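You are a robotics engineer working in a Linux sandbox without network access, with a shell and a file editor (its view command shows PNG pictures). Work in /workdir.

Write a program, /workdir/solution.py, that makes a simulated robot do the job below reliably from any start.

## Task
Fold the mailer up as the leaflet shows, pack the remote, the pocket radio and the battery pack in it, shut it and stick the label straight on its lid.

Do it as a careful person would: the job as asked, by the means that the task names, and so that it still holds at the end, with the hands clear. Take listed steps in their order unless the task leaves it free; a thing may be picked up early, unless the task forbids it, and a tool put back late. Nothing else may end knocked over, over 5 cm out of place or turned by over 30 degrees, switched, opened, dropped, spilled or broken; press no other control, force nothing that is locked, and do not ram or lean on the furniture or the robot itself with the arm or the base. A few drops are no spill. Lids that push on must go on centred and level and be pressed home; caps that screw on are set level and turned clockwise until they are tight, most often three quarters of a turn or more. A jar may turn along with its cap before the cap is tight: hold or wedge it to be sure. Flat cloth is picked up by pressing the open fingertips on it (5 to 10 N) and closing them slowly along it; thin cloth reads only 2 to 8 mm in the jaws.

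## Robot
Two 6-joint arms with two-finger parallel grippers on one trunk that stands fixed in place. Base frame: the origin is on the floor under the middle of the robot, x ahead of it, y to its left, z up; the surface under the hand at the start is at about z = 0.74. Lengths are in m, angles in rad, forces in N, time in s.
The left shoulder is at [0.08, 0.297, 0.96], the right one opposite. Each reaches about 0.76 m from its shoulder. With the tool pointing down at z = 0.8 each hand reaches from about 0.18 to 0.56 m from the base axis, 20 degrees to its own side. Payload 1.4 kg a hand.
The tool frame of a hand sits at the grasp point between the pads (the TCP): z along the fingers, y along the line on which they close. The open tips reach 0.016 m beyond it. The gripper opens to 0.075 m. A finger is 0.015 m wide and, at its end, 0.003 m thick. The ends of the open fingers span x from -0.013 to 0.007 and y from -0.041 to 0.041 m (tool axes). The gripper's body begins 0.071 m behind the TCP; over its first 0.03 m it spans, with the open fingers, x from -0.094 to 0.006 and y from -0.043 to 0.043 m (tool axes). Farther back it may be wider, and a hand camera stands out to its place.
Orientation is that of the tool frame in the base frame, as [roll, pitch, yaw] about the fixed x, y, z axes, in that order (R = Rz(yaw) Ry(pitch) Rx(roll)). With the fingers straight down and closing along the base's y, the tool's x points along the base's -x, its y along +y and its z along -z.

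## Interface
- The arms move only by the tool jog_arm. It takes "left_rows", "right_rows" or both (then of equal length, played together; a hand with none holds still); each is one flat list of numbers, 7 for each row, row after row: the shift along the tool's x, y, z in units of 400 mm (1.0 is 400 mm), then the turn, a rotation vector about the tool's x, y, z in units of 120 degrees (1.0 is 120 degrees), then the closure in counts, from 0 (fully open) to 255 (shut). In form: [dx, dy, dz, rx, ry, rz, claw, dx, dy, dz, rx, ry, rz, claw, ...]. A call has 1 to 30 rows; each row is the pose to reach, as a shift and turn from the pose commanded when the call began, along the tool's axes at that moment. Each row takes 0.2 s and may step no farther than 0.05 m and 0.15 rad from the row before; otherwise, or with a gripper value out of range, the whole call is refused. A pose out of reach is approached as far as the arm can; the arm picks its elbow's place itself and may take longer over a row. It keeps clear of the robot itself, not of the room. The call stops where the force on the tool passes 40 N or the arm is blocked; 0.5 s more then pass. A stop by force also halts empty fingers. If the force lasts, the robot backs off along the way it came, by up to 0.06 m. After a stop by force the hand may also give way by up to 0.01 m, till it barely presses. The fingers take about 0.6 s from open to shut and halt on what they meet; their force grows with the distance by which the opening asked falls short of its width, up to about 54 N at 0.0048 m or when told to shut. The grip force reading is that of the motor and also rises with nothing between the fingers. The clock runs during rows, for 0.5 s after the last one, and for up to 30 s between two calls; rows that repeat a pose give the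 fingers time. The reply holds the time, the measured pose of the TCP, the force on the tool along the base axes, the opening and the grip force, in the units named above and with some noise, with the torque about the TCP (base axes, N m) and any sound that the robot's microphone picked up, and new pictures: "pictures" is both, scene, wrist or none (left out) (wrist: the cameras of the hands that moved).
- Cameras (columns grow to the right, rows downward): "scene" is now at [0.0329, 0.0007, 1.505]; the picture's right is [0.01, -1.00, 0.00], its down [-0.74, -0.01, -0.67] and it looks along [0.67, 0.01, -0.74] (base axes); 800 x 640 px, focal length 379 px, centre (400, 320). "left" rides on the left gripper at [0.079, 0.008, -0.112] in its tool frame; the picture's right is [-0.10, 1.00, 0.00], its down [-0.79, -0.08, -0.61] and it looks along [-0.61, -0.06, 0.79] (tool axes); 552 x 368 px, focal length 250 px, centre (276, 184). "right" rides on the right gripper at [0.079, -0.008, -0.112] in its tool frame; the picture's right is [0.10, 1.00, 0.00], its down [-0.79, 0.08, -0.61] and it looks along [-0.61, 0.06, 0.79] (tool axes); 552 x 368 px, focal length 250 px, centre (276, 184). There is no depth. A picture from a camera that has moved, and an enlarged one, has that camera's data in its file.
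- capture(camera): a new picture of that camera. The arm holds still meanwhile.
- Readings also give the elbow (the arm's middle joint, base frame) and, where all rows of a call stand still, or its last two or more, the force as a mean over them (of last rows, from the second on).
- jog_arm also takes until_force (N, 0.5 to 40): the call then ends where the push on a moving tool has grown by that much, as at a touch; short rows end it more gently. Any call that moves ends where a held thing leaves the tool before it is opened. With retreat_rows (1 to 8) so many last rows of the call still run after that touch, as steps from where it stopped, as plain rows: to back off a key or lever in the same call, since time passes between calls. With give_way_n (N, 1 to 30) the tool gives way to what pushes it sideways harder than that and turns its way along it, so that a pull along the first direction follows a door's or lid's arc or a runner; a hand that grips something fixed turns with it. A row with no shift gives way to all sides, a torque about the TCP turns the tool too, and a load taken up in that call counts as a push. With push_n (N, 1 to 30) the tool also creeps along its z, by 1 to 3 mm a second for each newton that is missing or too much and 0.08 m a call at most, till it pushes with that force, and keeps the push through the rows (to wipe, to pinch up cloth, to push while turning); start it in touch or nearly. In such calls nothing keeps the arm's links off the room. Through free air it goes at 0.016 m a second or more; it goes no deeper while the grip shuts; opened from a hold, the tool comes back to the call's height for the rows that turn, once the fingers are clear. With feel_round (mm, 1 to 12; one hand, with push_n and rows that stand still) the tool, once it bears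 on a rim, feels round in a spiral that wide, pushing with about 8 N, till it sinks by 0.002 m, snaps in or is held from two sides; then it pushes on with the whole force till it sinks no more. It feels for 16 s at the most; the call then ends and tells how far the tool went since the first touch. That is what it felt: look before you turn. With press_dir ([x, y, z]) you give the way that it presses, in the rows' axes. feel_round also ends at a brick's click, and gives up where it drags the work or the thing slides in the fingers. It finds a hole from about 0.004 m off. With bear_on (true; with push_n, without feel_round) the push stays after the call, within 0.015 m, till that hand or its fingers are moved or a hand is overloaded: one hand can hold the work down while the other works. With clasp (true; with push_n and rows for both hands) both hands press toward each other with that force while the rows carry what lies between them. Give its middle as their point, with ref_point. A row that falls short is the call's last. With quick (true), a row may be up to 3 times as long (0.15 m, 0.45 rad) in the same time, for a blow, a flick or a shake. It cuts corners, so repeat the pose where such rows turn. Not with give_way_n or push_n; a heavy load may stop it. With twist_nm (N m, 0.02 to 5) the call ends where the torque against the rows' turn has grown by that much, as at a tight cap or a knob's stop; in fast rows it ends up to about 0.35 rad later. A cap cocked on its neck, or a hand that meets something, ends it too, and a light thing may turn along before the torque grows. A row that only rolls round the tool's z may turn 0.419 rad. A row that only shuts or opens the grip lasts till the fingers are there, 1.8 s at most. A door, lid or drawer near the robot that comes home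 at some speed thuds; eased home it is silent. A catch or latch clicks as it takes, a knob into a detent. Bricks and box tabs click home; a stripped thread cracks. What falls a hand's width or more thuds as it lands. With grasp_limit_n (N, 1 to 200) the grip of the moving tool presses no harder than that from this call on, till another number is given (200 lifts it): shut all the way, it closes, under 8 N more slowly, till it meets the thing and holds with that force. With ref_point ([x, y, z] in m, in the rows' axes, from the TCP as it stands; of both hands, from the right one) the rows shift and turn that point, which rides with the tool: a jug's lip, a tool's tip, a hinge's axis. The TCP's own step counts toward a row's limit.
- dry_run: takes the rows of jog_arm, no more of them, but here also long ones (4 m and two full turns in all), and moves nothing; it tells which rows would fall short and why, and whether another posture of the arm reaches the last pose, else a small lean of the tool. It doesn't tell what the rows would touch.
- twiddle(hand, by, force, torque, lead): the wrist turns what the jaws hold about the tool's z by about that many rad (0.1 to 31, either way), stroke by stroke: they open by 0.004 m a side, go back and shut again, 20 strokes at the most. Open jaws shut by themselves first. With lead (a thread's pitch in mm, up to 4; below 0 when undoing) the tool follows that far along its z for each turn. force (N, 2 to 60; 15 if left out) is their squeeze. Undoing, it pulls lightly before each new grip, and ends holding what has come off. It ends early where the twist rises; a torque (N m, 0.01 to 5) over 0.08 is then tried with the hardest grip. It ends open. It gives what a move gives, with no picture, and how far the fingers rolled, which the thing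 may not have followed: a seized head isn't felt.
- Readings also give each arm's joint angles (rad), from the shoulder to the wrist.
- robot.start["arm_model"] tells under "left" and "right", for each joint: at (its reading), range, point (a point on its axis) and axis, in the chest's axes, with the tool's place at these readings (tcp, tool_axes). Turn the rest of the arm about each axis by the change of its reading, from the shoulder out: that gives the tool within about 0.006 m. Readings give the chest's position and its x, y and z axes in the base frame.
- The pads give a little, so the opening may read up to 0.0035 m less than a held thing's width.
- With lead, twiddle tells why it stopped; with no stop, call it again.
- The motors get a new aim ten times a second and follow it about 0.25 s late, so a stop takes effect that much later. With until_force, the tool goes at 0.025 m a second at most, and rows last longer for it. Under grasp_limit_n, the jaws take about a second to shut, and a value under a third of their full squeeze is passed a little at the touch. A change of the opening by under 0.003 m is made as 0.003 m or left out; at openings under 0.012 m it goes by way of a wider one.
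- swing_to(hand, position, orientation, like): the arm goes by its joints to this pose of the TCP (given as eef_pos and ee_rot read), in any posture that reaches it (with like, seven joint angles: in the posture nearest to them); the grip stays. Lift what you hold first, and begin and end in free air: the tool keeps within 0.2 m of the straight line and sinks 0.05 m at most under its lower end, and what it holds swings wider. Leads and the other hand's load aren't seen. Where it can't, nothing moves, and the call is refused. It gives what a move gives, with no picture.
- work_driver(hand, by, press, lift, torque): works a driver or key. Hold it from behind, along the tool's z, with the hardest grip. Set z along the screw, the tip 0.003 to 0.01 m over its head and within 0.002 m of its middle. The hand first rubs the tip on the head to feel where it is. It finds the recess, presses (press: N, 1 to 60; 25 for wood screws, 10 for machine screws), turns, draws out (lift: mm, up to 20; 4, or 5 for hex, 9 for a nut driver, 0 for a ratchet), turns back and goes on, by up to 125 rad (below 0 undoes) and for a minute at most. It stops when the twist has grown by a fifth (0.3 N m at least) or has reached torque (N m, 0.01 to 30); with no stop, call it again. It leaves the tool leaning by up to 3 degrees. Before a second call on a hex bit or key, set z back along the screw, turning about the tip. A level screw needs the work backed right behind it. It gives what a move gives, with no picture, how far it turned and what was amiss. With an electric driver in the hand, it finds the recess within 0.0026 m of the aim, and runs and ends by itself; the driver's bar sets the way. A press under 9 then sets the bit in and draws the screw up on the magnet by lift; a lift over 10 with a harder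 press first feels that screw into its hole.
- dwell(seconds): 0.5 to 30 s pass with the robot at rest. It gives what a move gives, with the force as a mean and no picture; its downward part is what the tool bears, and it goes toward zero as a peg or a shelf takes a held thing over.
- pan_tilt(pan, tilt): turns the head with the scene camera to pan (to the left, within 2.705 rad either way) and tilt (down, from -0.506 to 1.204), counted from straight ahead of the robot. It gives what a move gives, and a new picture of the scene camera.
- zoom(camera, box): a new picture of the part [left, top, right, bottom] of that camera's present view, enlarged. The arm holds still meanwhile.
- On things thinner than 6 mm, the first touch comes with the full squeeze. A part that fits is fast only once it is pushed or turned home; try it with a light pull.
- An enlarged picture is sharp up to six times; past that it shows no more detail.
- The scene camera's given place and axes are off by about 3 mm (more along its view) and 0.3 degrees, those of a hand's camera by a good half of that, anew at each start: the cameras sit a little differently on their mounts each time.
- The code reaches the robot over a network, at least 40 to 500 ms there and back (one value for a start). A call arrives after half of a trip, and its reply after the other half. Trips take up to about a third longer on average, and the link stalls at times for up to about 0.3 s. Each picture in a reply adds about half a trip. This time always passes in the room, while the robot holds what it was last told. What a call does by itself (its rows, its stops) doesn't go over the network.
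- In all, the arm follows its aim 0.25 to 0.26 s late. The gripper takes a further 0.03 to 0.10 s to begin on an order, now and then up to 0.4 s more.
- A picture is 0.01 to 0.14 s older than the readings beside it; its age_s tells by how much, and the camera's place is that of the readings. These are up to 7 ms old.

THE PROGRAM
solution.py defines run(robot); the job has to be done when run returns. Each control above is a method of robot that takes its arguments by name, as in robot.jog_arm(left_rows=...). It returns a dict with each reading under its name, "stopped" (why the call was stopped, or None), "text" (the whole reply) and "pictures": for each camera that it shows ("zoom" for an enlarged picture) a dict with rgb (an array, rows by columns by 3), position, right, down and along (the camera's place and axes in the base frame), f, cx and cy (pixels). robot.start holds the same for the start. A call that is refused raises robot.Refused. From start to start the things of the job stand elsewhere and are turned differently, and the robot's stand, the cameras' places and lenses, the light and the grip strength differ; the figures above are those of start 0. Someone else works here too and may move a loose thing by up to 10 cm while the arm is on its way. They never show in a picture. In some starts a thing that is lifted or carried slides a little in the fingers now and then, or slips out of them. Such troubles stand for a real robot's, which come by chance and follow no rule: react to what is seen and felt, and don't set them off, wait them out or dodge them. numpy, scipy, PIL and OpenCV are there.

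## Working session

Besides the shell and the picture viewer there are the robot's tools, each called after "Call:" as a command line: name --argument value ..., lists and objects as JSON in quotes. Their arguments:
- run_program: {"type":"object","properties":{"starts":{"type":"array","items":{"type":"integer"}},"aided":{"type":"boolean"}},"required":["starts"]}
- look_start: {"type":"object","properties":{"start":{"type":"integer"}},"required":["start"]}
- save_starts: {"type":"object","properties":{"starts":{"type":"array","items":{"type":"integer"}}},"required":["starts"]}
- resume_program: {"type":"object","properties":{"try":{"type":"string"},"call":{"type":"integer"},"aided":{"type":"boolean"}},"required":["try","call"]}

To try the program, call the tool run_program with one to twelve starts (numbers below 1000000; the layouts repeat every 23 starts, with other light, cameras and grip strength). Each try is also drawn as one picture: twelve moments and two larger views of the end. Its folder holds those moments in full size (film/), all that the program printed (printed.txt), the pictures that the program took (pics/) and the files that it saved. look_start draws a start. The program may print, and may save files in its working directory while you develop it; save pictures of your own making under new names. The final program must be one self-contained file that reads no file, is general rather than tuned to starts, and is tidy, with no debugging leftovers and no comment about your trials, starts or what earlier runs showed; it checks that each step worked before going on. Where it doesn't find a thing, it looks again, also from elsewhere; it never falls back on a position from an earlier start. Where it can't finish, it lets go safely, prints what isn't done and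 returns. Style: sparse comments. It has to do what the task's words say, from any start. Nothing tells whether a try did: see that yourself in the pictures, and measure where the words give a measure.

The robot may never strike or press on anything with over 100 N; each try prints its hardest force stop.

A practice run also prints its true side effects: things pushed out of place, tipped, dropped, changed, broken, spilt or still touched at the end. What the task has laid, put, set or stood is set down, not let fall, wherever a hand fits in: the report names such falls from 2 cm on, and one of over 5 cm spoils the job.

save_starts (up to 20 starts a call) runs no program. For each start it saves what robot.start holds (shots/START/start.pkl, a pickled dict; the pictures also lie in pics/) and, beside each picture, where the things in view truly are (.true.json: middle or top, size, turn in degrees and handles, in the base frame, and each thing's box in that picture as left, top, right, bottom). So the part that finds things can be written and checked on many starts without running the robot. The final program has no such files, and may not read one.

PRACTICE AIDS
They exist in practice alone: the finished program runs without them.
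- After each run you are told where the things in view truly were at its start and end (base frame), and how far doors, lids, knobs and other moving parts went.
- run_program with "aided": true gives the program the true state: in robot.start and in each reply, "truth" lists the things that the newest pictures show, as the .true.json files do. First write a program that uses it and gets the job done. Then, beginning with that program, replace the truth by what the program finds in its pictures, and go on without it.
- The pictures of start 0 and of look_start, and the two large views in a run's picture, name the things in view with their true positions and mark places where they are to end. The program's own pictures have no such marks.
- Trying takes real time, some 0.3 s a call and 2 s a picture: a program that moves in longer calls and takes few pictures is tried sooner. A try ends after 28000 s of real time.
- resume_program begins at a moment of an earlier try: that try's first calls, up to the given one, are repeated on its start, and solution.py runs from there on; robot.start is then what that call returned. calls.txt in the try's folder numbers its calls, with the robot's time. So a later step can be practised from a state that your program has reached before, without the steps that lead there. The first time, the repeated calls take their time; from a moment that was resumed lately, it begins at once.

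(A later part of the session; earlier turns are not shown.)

```bash
cd /workdir && wc -l src/*.py && cat build.py && cat src/a_core.py src/b_model.py
```

```text
   120 src/a_core.py
   104 src/b_model.py
   346 src/c_robot.py
   263 src/d_see.py
   154 src/d_track.py
   197 src/e_survey.py
   103 src/f_plan.py
    89 src/f_slide.py
   407 src/g_fold.py
   103 src/h_shut.py
   167 src/i_pack.py
   102 src/j_label.py
   146 src/k_run.py
   124 src/x_dev.py
  2425 total
import sys,glob,pickle,base64,zlib
parts=[open(f).read() for f in sorted(glob.glob('src/[a-w]_*.py'))]
if len(sys.argv)>1:
    parts.append(open('src/x_dev.py').read())
    if len(sys.argv)>2:
        raw=open(sys.argv[2],'rb').read(); print('resume at call',pickle.loads(raw)['calls'])
        parts.append('STATE = %r\n'%base64.b64encode(zlib.compress(raw)))
    parts.append(open(sys.argv[1]).read())
s=''.join(parts); compile(s,'solution.py','exec'); open('solution.py','w').write(s)
import numpy as np
import cv2
from scipy.optimize import least_squares
from scipy.spatial.transform import Rotation

HANDS = ('left', 'right')
UP = np.array([0.0, 0.0, 1.0])
rad = np.radians


def vec(*a):
    return np.array(a, float)


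def sin(degrees):
    return np.sin(rad(degrees))


def cos(degrees):
    return np.cos(rad(degrees))


def unit(v):
    v = np.asarray(v, float)
    return v / np.linalg.norm(v)


def rot(v):
    return cv2.Rodrigues(np.asarray(v, float))[0]


def rotvec(R):
    return Rotation.from_matrix(R).as_rotvec()


def pose(R=np.eye(3), p=(0, 0, 0)):
    T = np.eye(4)
    T[:3, :3], T[:3, 3] = R, p
    return T


def inv(T):
    return pose(T[:3, :3].T, -T[:3, :3].T @ T[:3, 3])


def apply(T, P):
    return np.asarray(P, float) @ T[:3, :3].T + T[:3, 3]


def hinge(point, axis, angle):
    R = rot(np.asarray(axis, float) * angle)
    return pose(R, point - R @ point)


def blend(A, B, t):
    R = rot(rotvec(B[:3, :3] @ A[:3, :3].T) * t) @ A[:3, :3]
    return pose(R, A[:3, 3] + (B[:3, 3] - A[:3, 3]) * t)


def apart(A, B):
    return np.linalg.norm(A[:3, 3] - B[:3, 3]), np.linalg.norm(rotvec(A[:3, :3].T @ B[:3, :3]))


def near_to(A, B, distance, degrees):
    return max(np.divide(apart(A, B), (distance, rad(degrees)))) < 1


def wrap(a, period=2 * np.pi):
    return (a + period / 2) % period - period / 2


def read_pose(reply, hand):
    return pose(Rotation.from_euler('xyz', reply[hand + '_ee_rot']).as_matrix(), reply[hand + '_eef_pos'])


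class Chain:
    """Kinematics of one arm, in the base frame."""
    JOINTS = [0, 1, 3, 4, 5, 6]

    def __init__(self, start, hand):
        m = start['arm_model'][hand]
        chest = pose(np.array(start['chest axes']).T, start['chest position'])
        pick = lambda key: np.array(m[key], float)[self.JOINTS]
        self.at, self.range = pick('at'), pick('range')
        self.point = apply(chest, pick('point'))
        self.axis = np.array([unit(chest[:3, :3] @ a) for a in pick('axis')])
        self.tool = chest @ pose(Rotation.from_matrix(np.array(m['tool_axes']).T).as_matrix(), m['tcp'])

    def links(self, q):
        """How far each link has moved from where it was at the start; q may be a stack of postures."""
        twist = np.zeros((6, 4, 4))
        twist[:, :3, :3] = np.cross(np.eye(3), self.axis[:, None])
        twist[:, :3, 3] = np.cross(self.point, self.axis)
        d = (q - self.at)[..., None, None]
        T = np.eye(4) + np.sin(d) * twist + (1 - np.cos(d)) * (twist @ twist)
        for k in range(1, 6):
            T[..., k, :, :] = T[..., k - 1, :, :] @ T[..., k, :, :]
        return T

    def frames(self, q):
        T = self.links(q)
        points = (T[..., :3, :3] @ self.point[..., None])[..., 0] + T[..., :3, 3]
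        return T[..., 5, :, :] @ self.tool, points, (T[..., :3, :3] @ self.axis[..., None])[..., 0]

    def solve(self, goal, q, margin=0.0, offset=0.0):
        lo, hi = self.range[:, 0] + margin + offset, self.range[:, 1] - margin + offset
        shape, goal = goal.shape[:-2], goal.reshape(-1, 4, 4)
        q = np.clip(np.broadcast_to(q, shape + (6,)), lo, hi).reshape(-1, 6)
        miss, open_ = np.zeros(len(q)), np.arange(len(q))
        for _ in range(30):
            T, points, axes = self.frames(q[open_])
            e = np.c_[goal[open_, :3, 3] - T[:, :3, 3], 0.2 * rotvec(goal[open_, :3, :3] @ T[:, :3, :3].transpose(0, 2, 1))]
            miss[open_] = np.linalg.norm(e, axis=1)
            J = np.concatenate([np.cross(axes, T[:, None, :3, 3] - points), 0.2 * axes], 2)
            step = np.linalg.solve(J @ J.transpose(0, 2, 1) + 2e-5 * np.eye(6), J @ e[..., None])[..., 0]
            q[open_] = np.clip(q[open_] + step * 0.4 / np.maximum(np.abs(step).max(1, keepdims=True), 0.4), lo, hi)
            open_ = open_[miss[open_] > 1e-4]
            if not len(open_):
                break
        return q.reshape(shape + (6,)), miss.reshape(shape)


# ---------------------------------------------------------------- the mailer
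CARD = 0.003


def mirrored(half):
    return half + [(-x, y) for x, y in half[::-1]]


def make_panels():
    """name: (parent, point on the crease, axis, outline), in the flat blank's frame (lid toward +y)."""
    notch = [(10.2 * np.cos(a), -129.3 + 10.2 * np.sin(a)) for a in rad([75, 45, 20, 0])]
    round_ = [(65.5 + 22 * np.cos(a), 291 + 22 * np.sin(a)) for a in rad([0, 22, 45, 68, 90])]
    ear = [(100, 67.5), (157, 67.5), (160.4, 71), (160.4, 110.8), (134, 124.8), (100, 127.2)]
    wing = [(92.3, 131.4), (104.7, 134), (117.8, 142), (130, 155), (140, 170), (148, 184.5), (148, 227), (92.3, 246.7)]
    table = {
        'base': (None, (0, 0), (1, 0), mirrored([(103.2, -64), (103.2, 64)])),
        'front': ('base', (0, -64), (-1, 0), mirrored(notch + [(100, -129.3), (100, -64)])),
        'back': ('base', (0, 64), (1, 0), mirrored([(100, 64), (100, 129.2)])),
        'lid': ('back', (0, 129.2), (1, 0), mirrored([(92.3, 129.2), (92.3, 253.3)])),
        'flap': ('lid', (0, 253.3), (1, 0), mirrored([(87.5, 253.3)] + round_))}
    for side, s in (('L', -1), ('R', 1)):
        for name, parent, x, outline in (
                ('fear', 'front', 100, [(x, -y) for x, y in ear[::-1]]),
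                ('bear', 'back', 100, ear),
                ('wing', 'lid', 92.3, wing),
                ('outer', 'base', 103.2, [(103.2, -65.5), (168.2, -65.5), (168.2, 65.5), (103.2, 65.5)]),
                ('top', 'outer' + side, 168.2, [(168.2, -61.5), (175, -61.4), (175, 61.4), (168.2, 61.5)]),
                ('inner', 'top' + side, 175, [(175, -61.4), (238.6, -58.5), (238.6, 58.5), (175, 61.4)])):
            table[name + side] = (parent, (s * x, 0), (0, -s), [(s * a, b) for a, b in outline[::s]])
    return {n: (p, vec(*c, 500 * CARD) / 1000, vec(*a, 0), np.array(o) / 1000) for n, (p, c, a, o) in table.items()}


PANELS = make_panels()


def panel_frames(B, angles):
    F = {}
    for name, (parent, point, axis, _) in PANELS.items():
        F[name] = B if parent is None else F[parent] @ hinge(point, axis, rad(angles.get(name, 0.0)))
    return F


def inside(poly, P):
    a, b = poly, np.roll(poly, -1, 0)
    x, y = P[:, :1], P[:, 1:2]
    with np.errstate(divide='ignore', invalid='ignore'):
        cross = ((a[:, 1] > y) != (b[:, 1] > y)) & (x < a[:, 0] + (y - a[:, 1]) * (b[:, 0] - a[:, 0]) / (b[:, 1] - a[:, 1]))
    return cross.sum(1) % 2 == 1


def make_rims(step=0.005):
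    """Per panel: points along its outline, their outward normals, and whether the rim is a cut edge."""
    rims = {}
    for name, (_, _, _, poly) in PANELS.items():
        P, N = [], []
        for a, b in zip(poly, np.roll(poly, -1, 0)):
            n = max(1, int(np.linalg.norm(b - a) / step))
            P += [a + (b - a) * (i + 0.5) / n for i in range(n)]
            N += [unit([b[1] - a[1], a[0] - b[0]])] * n
        P, N = np.array(P), np.array(N)
        cut = ~np.any([inside(o[3], P + 0.001 * N) for o in PANELS.values()], 0)
        rims[name] = (np.c_[P, np.zeros(len(P))], np.c_[N, np.zeros(len(P))], cut)
    return rims


RIMS = make_rims()


class View:
    """A picture and its camera."""

    def __init__(self, pic, T=None):
        self.rgb, self.f, self.c = pic['rgb'], pic['f'], vec(pic['cx'] - 0.5, pic['cy'] - 0.5)
        R = Rotation.from_matrix(np.array([pic['right'], pic['down'], pic['along']]).T).as_matrix()
        self.T = pose(R, pic['position']) if T is None else T
        self.h, self.w = self.rgb.shape[:2]

    def project(self, P, T=None):
        Q = apply(inv(self.T if T is None else T), P)
        return Q[..., :2] / np.maximum(Q[..., 2:], 0.01) * self.f + self.c

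    def on_plane(self, uv, z):
        uv = np.asarray(uv, float)
        d = np.concatenate([(uv - self.c) / self.f, np.ones(uv.shape[:-1] + (1,))], -1) @ self.T[:3, :3].T
        return self.T[:3, 3] + d * (z - self.T[2, 3]) / d[..., 2:]

    def sample(self, image, uv):
        uv = uv.astype(np.float32)
        return cv2.remap(image, uv[..., 0], uv[..., 1], cv2.INTER_LINEAR, borderMode=cv2.BORDER_REPLICATE)


def panel_blocks(B, angles, skip=()):
    """Thin blocks that cover the panels; a wing takes two."""
    blocks = []
    for name, T in panel_frames(B, angles).items():
        if name in skip:
            continue
        outline = PANELS[name][3]
        wing = name.startswith('wing')
        for part in (outline[abs(outline[:, 0]) < 0.12], outline[outline[:, 1] > 0.16]) if wing else [outline]:
            blocks.append((T @ pose(p=(*(part.max(0) + part.min(0)) / 2, CARD / 2)), vec(*np.ptp(part, axis=0) / 2, CARD / 2)))
    return blocks
```

```bash
cd /workdir && cat src/c_robot.py
```

```text
# ---------------------------------------------------------------- the robot
TABLE = 0.74
TIP = 0.016
OPEN, SHUT = 0, 255
STIFFNESS = vec(80, 80, 80, 15, 10, 10)
LAG = vec(2.8, 6.0, 5.0, 2.6, 3.6, 3.8) / 1000


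class Trouble(Exception):
    pass


def claw_for(gap):
    return float(np.clip(255 * (1 - gap / 0.075), 0, 255))


def gap_for(claw):
    return 0.075 * (1 - claw / SHUT)


def tool_at(tip, along, x_hint):
    """Tool pose with the shut fingertips at tip, the fingers along `along` and the camera toward x_hint."""
    z = unit(along)
    x = unit(x_hint - z * (z @ x_hint))
    return pose(np.array([x, np.cross(z, x), z]).T, tip - TIP * z)


def heading(azimuth, tilt):
    """Unit vector that leans from straight down by tilt toward azimuth (degrees)."""
    a, t = rad(azimuth), rad(tilt)
    return vec(np.sin(t) * np.cos(a), np.sin(t) * np.sin(a), -np.cos(t))


def shifted(T, d):
    return pose(T[:3, :3], T[:3, 3] + d)


def hand_hulls(gap):
    """Convex pieces of the gripper, in the tool frame."""
    def slabs(*cuts):
        return np.array([(x, y, z) for z, xs, ys in cuts for x in xs for y in ys]) / 1000
    h, out = 500 * gap, []
    for s in (-1, 1):
        cuts = [(15, (-6, 6.5), (s * h, s * (h + 2.5))), (-15, (-35, 7), (s * h, s * (h + 8))),
                (-58, (-78, 7), (s * (h + 3), s * (h + 27))), (-76, (-94, 7), (s * (h + 3), s * (h + 27)))]
        out += [slabs(*cuts[:2]), slabs(*cuts[1:])]
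    return out + [slabs((-68, (-94, 7), (-45, 45)), (-98, (-94, 7), (-45, 45))),
                  slabs((-98, (-92, -15), (-29, 29)), (-160, (-73, -15), (-29, 29))),
                  slabs((-117, (-15, 75), (-12, 12)), (-127, (-15, 75), (-12, 12))),
                  slabs((-104, (72, 100), (-20, 20)), (-136, (72, 100), (-20, 20)))]


# Balls that cover an arm stretched ahead: link, x, z, radius (mm).
STRETCHED = vec(0, 0, np.pi / 2, 0, np.pi / 2, 0)
ARM_BALLS = np.array([(2, 80, 1224, 55), (2, 135, 1275, 40), (2, 190, 1284, 36), (2, 245, 1284, 36), (2, 295, 1284, 38),
                      (2, 338, 1277, 47), (3, 366, 1313, 35), (3, 399, 1345, 42), (4, 408, 1284, 36), (5, 445, 1284, 32)])


FINGER_BALLS = [(x, y, z, r, room) for xs, y, z, r, room in (
    ((-3, 3.5), 1.5, 12, 3.5, -99), ((-13, 3), 2.5, 2, 4, -99), ((-26, -12, 2.5), 4, -12, 5, -3), ((-39, -20, 0), 7, -28, 7.5, 0),
    ((-55, -30, -4), 12, -47, 11, 4), ((-76, -42, -6), 15, -66, 13, 8)) for x in xs]
BODY_BALLS = ([(x, y, -83, 16, 8) for x in (-80, -55, -31, -7) for y in (-31, 31)] + [(-44, 0, -120, 30, 8)]
              + [(x, 0, -120, r, 8) for x, r in ((5, 13), (30, 12), (55, 12), (86, 22))])
# The clearance that each ball should have while the fingertips work.
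ROOM = np.array([12] * len(ARM_BALLS) + [b[4] for b in BODY_BALLS + 2 * FINGER_BALLS]) / 1000


def hand_balls(gap):
    fingers = [(x, s * (500 * gap + y), z, r) for s in (-1, 1) for x, y, z, r, _ in FINGER_BALLS]
    return np.array([b[:4] for b in BODY_BALLS] + fingers) / 1000


def balls_at(T, points, radius):
    return np.c_[apply(T, points), np.broadcast_to(radius, len(points))]


def gap_to_balls(A, B):
    """For each ball of A, the gap to the nearest ball of B."""
    B = B.reshape(-1, 4)
    d = (A[..., :3] ** 2).sum(-1)[..., None] + (B[:, :3] ** 2).sum(1) - 2 * A[..., :3] @ B[:, :3].T
    return (np.sqrt(np.maximum(d, 0)) - B[:, 3]).min(-1) - A[..., 3]


def gap_to_blocks(A, blocks):
    """For each ball, the gap to the nearest block; a block is (pose, half sizes)."""
    gap = np.full(A.shape[:-1], np.inf)
    for T, half in blocks:
        d = abs((A[..., :3] - T[:3, 3]) @ T[:3, :3]) - half
        gap = np.minimum(gap, np.sqrt((np.maximum(d, 0) ** 2).sum(-1)) + np.minimum(d.max(-1), 0))
    return gap - A[..., 3]


# The table and the robot's own stand.
FIXED = [(pose(p=middle), vec(1, 1, 1)) for middle in ((0.5, 0, TABLE - 1), (0.175 - 1, 0, 0.872 - 1))]


class Arm:
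    """One arm, with a model of how its true pose differs from its readings."""

    def __init__(self, start, hand):
        self.hand, self.side = hand, 1 if hand == 'left' else -1
        self.chain = Chain(start, hand)
        self.error = np.zeros(12)
        self.q = self.chain.at
        self.order = read_pose(start, hand)
        self.lead = np.zeros(6)
        self.claw = claw_for(start[hand + '_finger_gap'])
        self.mount = inv(self.order) @ View(start['pictures'][hand]).T
        self.camera, self.sights, self.fingertips, self.table = self.mount, [], [], None
        self.load = np.zeros((0, 4))
        self.read(start)
        self.aim_q = self.q

    def read(self, reply):
        seed = np.array(reply[self.hand + '_joint angles'])[Chain.JOINTS]
        self.q = self.chain.solve(read_pose(reply, self.hand), seed, -0.1)[0]
        self.gap, self.force = reply[self.hand + '_finger_gap'], np.array(reply[self.hand + '_wrist_force'])

    def stand(self, e):
        return pose(rot(e[:3]), e[3:6] + self.chain.point[0] - rot(e[:3]) @ self.chain.point[0])

    def true(self, q, e=None):
        e = self.error if e is None else e
        return self.stand(e) @ self.chain.frames(q + e[6:12])[0]

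    def joints_for(self, T, seed, margin=0.02):
        off = self.error[6:12]
        q, miss = self.chain.solve(inv(self.stand(self.error)) @ T, seed + off, margin, off)
        return q - off, miss

    def jacobian(self, q, point):
        _, points, axes = self.chain.frames(q + self.error[6:])
        return np.cross(axes, point - points).T

    def pressing(self, T, force, point=None):
        """The aim with which the soft joints hold the tool at T while it exerts this force."""
        q = self.joints_for(T, self.aim_q)[0]
        return self.true(q + self.jacobian(q, apply(T, [0, 0, TIP]) if point is None else point).T @ force / STIFFNESS)

    def balls(self, q, gap):
        """Middles and radii of balls that cover the arm and hand."""
        home, hand = self.chain.links(STRETCHED), np.vstack([hand_balls(gap), self.load])
        P = np.vstack([[apply(inv(home[k]), vec(x, 300 * self.side, z) / 1000) for k, x, z, _ in ARM_BALLS], apply(self.chain.tool, hand[:, :3])])
        T = (self.stand(self.error) @ self.chain.links(q + self.error[6:]))[..., np.r_[ARM_BALLS[:, 0], [5] * len(hand)], :3, :]
        out = np.empty(T.shape[:-2] + (4,))
        out[..., :3], out[..., 3] = np.einsum('...ij,...j', T, np.c_[P, np.ones(len(P))]), np.r_[ARM_BALLS[:, 3] / 1000, hand[:, 3]]
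        return out

    def slack(self, q):
        """How far the nearest joint is from its limit; a nearly straight elbow counts as a limit."""
        return np.minimum(q - self.chain.range[:, 0] - [0, 0, 0.35, 0, 0, 0], self.chain.range[:, 1] - q).min(-1)

    @property
    def now(self):
        return self.true(self.q)

    @property
    def aim(self):
        return self.true(self.aim_q)

    @property
    def tip(self):
        return apply(self.now, [0, 0, TIP])

    def calibrate(self):
        """Fit the error model, and the camera's place on the hand, to the camera poses seen so far."""
        spread = np.r_[[0.015] * 3, [0.015] * 3, 0.008, 0.008, 0.008, 0.08, 0.008, 0.08]

        def misfit(x):
            camera = self.mount @ pose(rot(x[12:15]), x[15:])
            out = [x[:12] / spread, x[12:15] / 0.003, x[15:] / 0.002]
            for point, ray in self.fingertips:
                seen = apply(inv(camera), point)
                out.append((seen[:2] / seen[2] - ray) / 0.002)
            for q, T, W in self.sights:
                D = inv(T) @ self.true(q, x) @ camera
                out.append(W @ np.r_[rotvec(D[:3, :3]), D[:3, 3]])
            return np.concatenate(out)
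        fit = least_squares(misfit, np.r_[self.error, np.zeros(6)], loss='soft_l1', f_scale=2.0)
        self.error = fit.x[:12]
        self.camera = self.mount @ pose(rot(fit.x[12:15]), fit.x[15:])
        return fit.fun[18 + 2 * len(self.fingertips):].reshape(-1, 6)


class Robot:
    def __init__(self, robot):
        self.robot, self.calls = robot, 0
        self.left, self.right = (Arm(robot.start, h) for h in HANDS)
        self.arms = (self.left, self.right)
        self.head_fix, self.table = np.eye(4), None
        self.head = View(robot.start['pictures']['scene'])
        self.heard = []

    def call(self, name, **args):
        self.calls += 1
        self.reply = getattr(self.robot, name)(**args)
        self.odd(name)
        self.heard += [line for line in self.reply['text'].split('\n') if line.startswith('heard') and 'click' in line]
        if 'left_eef_pos' in self.reply:
            for arm in self.arms:
                arm.read(self.reply)
        return self.reply

    def odd(self, name):
        lines = [l for l in self.reply['text'].split('\n') if l and not l.startswith(('clock', 'left_', 'right_', 'chest', 'head pan', 'left joints', 'right joints', 'stops so far', 'taken', 'hardest press')) and 'cx and cy' not in l]
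        if lines:
            print('  !', self.calls, name, lines)

    def swing(self, arm, q):
        P = arm.chain.frames(q)[0]
        self.call('swing_to', hand=arm.hand, position=P[:3, 3].tolist(), orientation=Rotation.from_matrix(P[:3, :3]).as_euler('xyz').tolist(),
                  like=np.insert(q, 2, 0).tolist())
        arm.aim_q, arm.order, arm.lead = q, P, np.zeros(6)

    def turn_head(self, target):
        d = target - self.head.T[:3, 3]
        tilt = min(1.2, np.arctan2(-d[2], np.hypot(d[0], d[1])))
        self.head = View(self.call('pan_tilt', pan=float(np.arctan2(d[1], d[0])), tilt=float(tilt))['pictures']['scene'])
        return self.head

    def overview(self, points=None, margin=0.1):
        """A picture of the head camera, enlarged round the given points."""
        if points is None:
            view = View(self.call('capture', camera='scene')['pictures']['scene'])
        else:
            uv = self.head.project(points, self.head_fix @ self.head.T)
            middle, size = (uv.max(0) + uv.min(0)) / 2, np.ptp(uv, axis=0) * (1 + 2 * margin)
            half = np.clip(max(size[0] / 10, size[1] / 8), 13.4, 79) * vec(5, 4)
            middle = np.clip(middle, half, vec(self.head.w, self.head.h) - half)
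            view = View(self.call('zoom', camera='scene', box=[int(round(b)) for b in np.r_[middle - half, middle + half]])['pictures']['zoom'])
        view.T, view.table = self.head_fix @ self.head.T, self.table
        return view

    def hand_view(self, arm, reply=None):
        reply = reply or self.call('capture', camera=arm.hand)
        view = View(reply['pictures'][arm.hand], arm.now @ arm.camera)
        view.table = arm.table
        return view

    def play(self, plans, pictures='none', heed_slips=False, **options):
        """Run rows given per arm as lists of (joint angles, claw)."""
        count = max(len(p) for p in plans.values())
        size = -(-count // -(-count // 30))
        for first in range(0, count, size):
            args = {}
            for arm, plan in plans.items():
                rows, origin = [], inv(arm.order)
                for i in range(first, min(count, first + size)):
                    q, arm.claw = plan[min(i, len(plan) - 1)]
                    arm.lead = np.clip(arm.lead + (q - arm.aim_q) / 0.004, -1, 1)
                    arm.aim_q, arm.order = q, arm.chain.frames(q + LAG * arm.lead)[0]
                    D = origin @ arm.order
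                    rows += [*(D[:3, 3] / 0.4), *(rotvec(D[:3, :3]) / rad(120)), arm.claw]
                args[arm.hand + '_rows'] = [float(r) for r in rows]
            reply = self.call('jog_arm', pictures=pictures if first + size >= count else 'none', **args, **options)
            if reply['stopped']:
                aims = {a: [(a.aim_q, a.claw)] for a in self.arms}
                for arm in self.arms:
                    arm.aim_q, arm.order, arm.lead = arm.q, arm.chain.frames(arm.q)[0], np.zeros(6)
                if 'held thing left' not in reply['stopped']:
                    raise Trouble('a hand met something')
                if heed_slips:
                    return reply
                row = first + int(reply['stopped'].split()[3])
                rest = {a: p[min(row, len(p) - 1):] for a, p in plans.items()}
                self.glide({**aims, **{a: p[:1] for a, p in rest.items()}})
                return self.play(rest, pictures, **options)
            short = [a for a in plans if a.hand + ' hand out of reach' in reply['text']]
            for arm in short:
                self.swing(arm, arm.q)
            if short:
                break
        return reply

    def move(self, ways, speed=0.15, rest=0, **options):
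        """Move along straight pieces. ways: per arm a list of poses, or of (pose, claw); the lists run in step."""
        ways = {a: [w if isinstance(w, tuple) else (w, None) for w in (way if isinstance(way, list) else [way])]
                for a, way in ways.items()}
        plans = {a: [(a.aim_q, a.claw)] for a in ways}
        for k in range(max(len(w) for w in ways.values())):
            legs, n = {}, 1
            for arm, way in ways.items():
                q, claw = plans[arm][-1]
                here = arm.true(q)
                goal, new = way[k] if k < len(way) else (here, None)
                d, a = apart(here, goal)
                n = max(n, int(np.ceil(max(d / (0.2 * speed), a / min(0.11, 1.3 * speed)) - 1e-6)))
                legs[arm] = here, goal, claw, claw if new is None else new
            for arm, (here, goal, claw, new) in legs.items():
                for i in range(1, n + 1):
                    q, miss = arm.joints_for(blend(here, goal, i / n), plans[arm][-1][0])
                    self.note_miss(arm, miss, k)
                    plans[arm].append((q, claw + (new - claw) * i / n))
        return self.play({a: p[1:] + [p[-1]] * rest for a, p in plans.items()}, **options)

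    def note_miss(self, arm, miss, k):
        if miss > 0.008:
            raise Trouble(f'a pose is out of the {arm.hand} arm\'s reach ({k}, {miss:.3f})')

    def glide(self, routes, **options):
        """Move by the joints. routes: per arm a list of (posture, claw)."""
        plans = {}
        for arm, route in routes.items():
            plan = [(arm.aim_q, arm.claw)]
            for goal, claw in route:
                n = max(1, int(abs(claw - plan[-1][1]) / 80))
                while True:
                    Q = np.linspace(plan[-1][0], goal, n + 1)
                    T = arm.true(Q)
                    worst = max(max(np.divide(apart(A, B), (0.04, 0.12))) for A, B in zip(T, T[1:]))
                    if worst <= 1:
                        break
                    n = max(n + 1, int(n * worst))
                plan += list(zip(Q, np.linspace(plan[-1][1], claw, n + 1)))[1:]
            plans[arm] = plan[1:]
        return self.play(plans, **options)

    def travel(self, goals, **options):
        """Move by the joints, through free air."""
        routes = {}
        for arm, goal in goals.items():
            goal, claw = goal if isinstance(goal, tuple) else (goal, arm.claw)
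            q, miss = arm.joints_for(goal, arm.chain.at)
            self.note_miss(arm, miss, -1)
            routes[arm] = [(q, claw)]
        return self.glide(routes, **options)

    def wait(self, seconds):
        self.call('dwell', seconds=seconds)

    def grip(self, claws, **options):
        return self.play({a: [(a.aim_q, c)] for a, c in claws.items()}, **options)

    def settle(self, goals, within=0.001, tries=3):
        """Trim the aim until the hands are at their goals."""
        for _ in range(tries):
            ways = {}
            for arm, goal in goals.items():
                e = apply(goal, [0, 0, TIP]) - arm.tip
                if np.linalg.norm(e) > within:
                    ways[arm] = shifted(arm.aim, 0.7 * e * min(1, 0.01 / np.linalg.norm(e)))
            if not ways:
                return
            self.move(ways)
```

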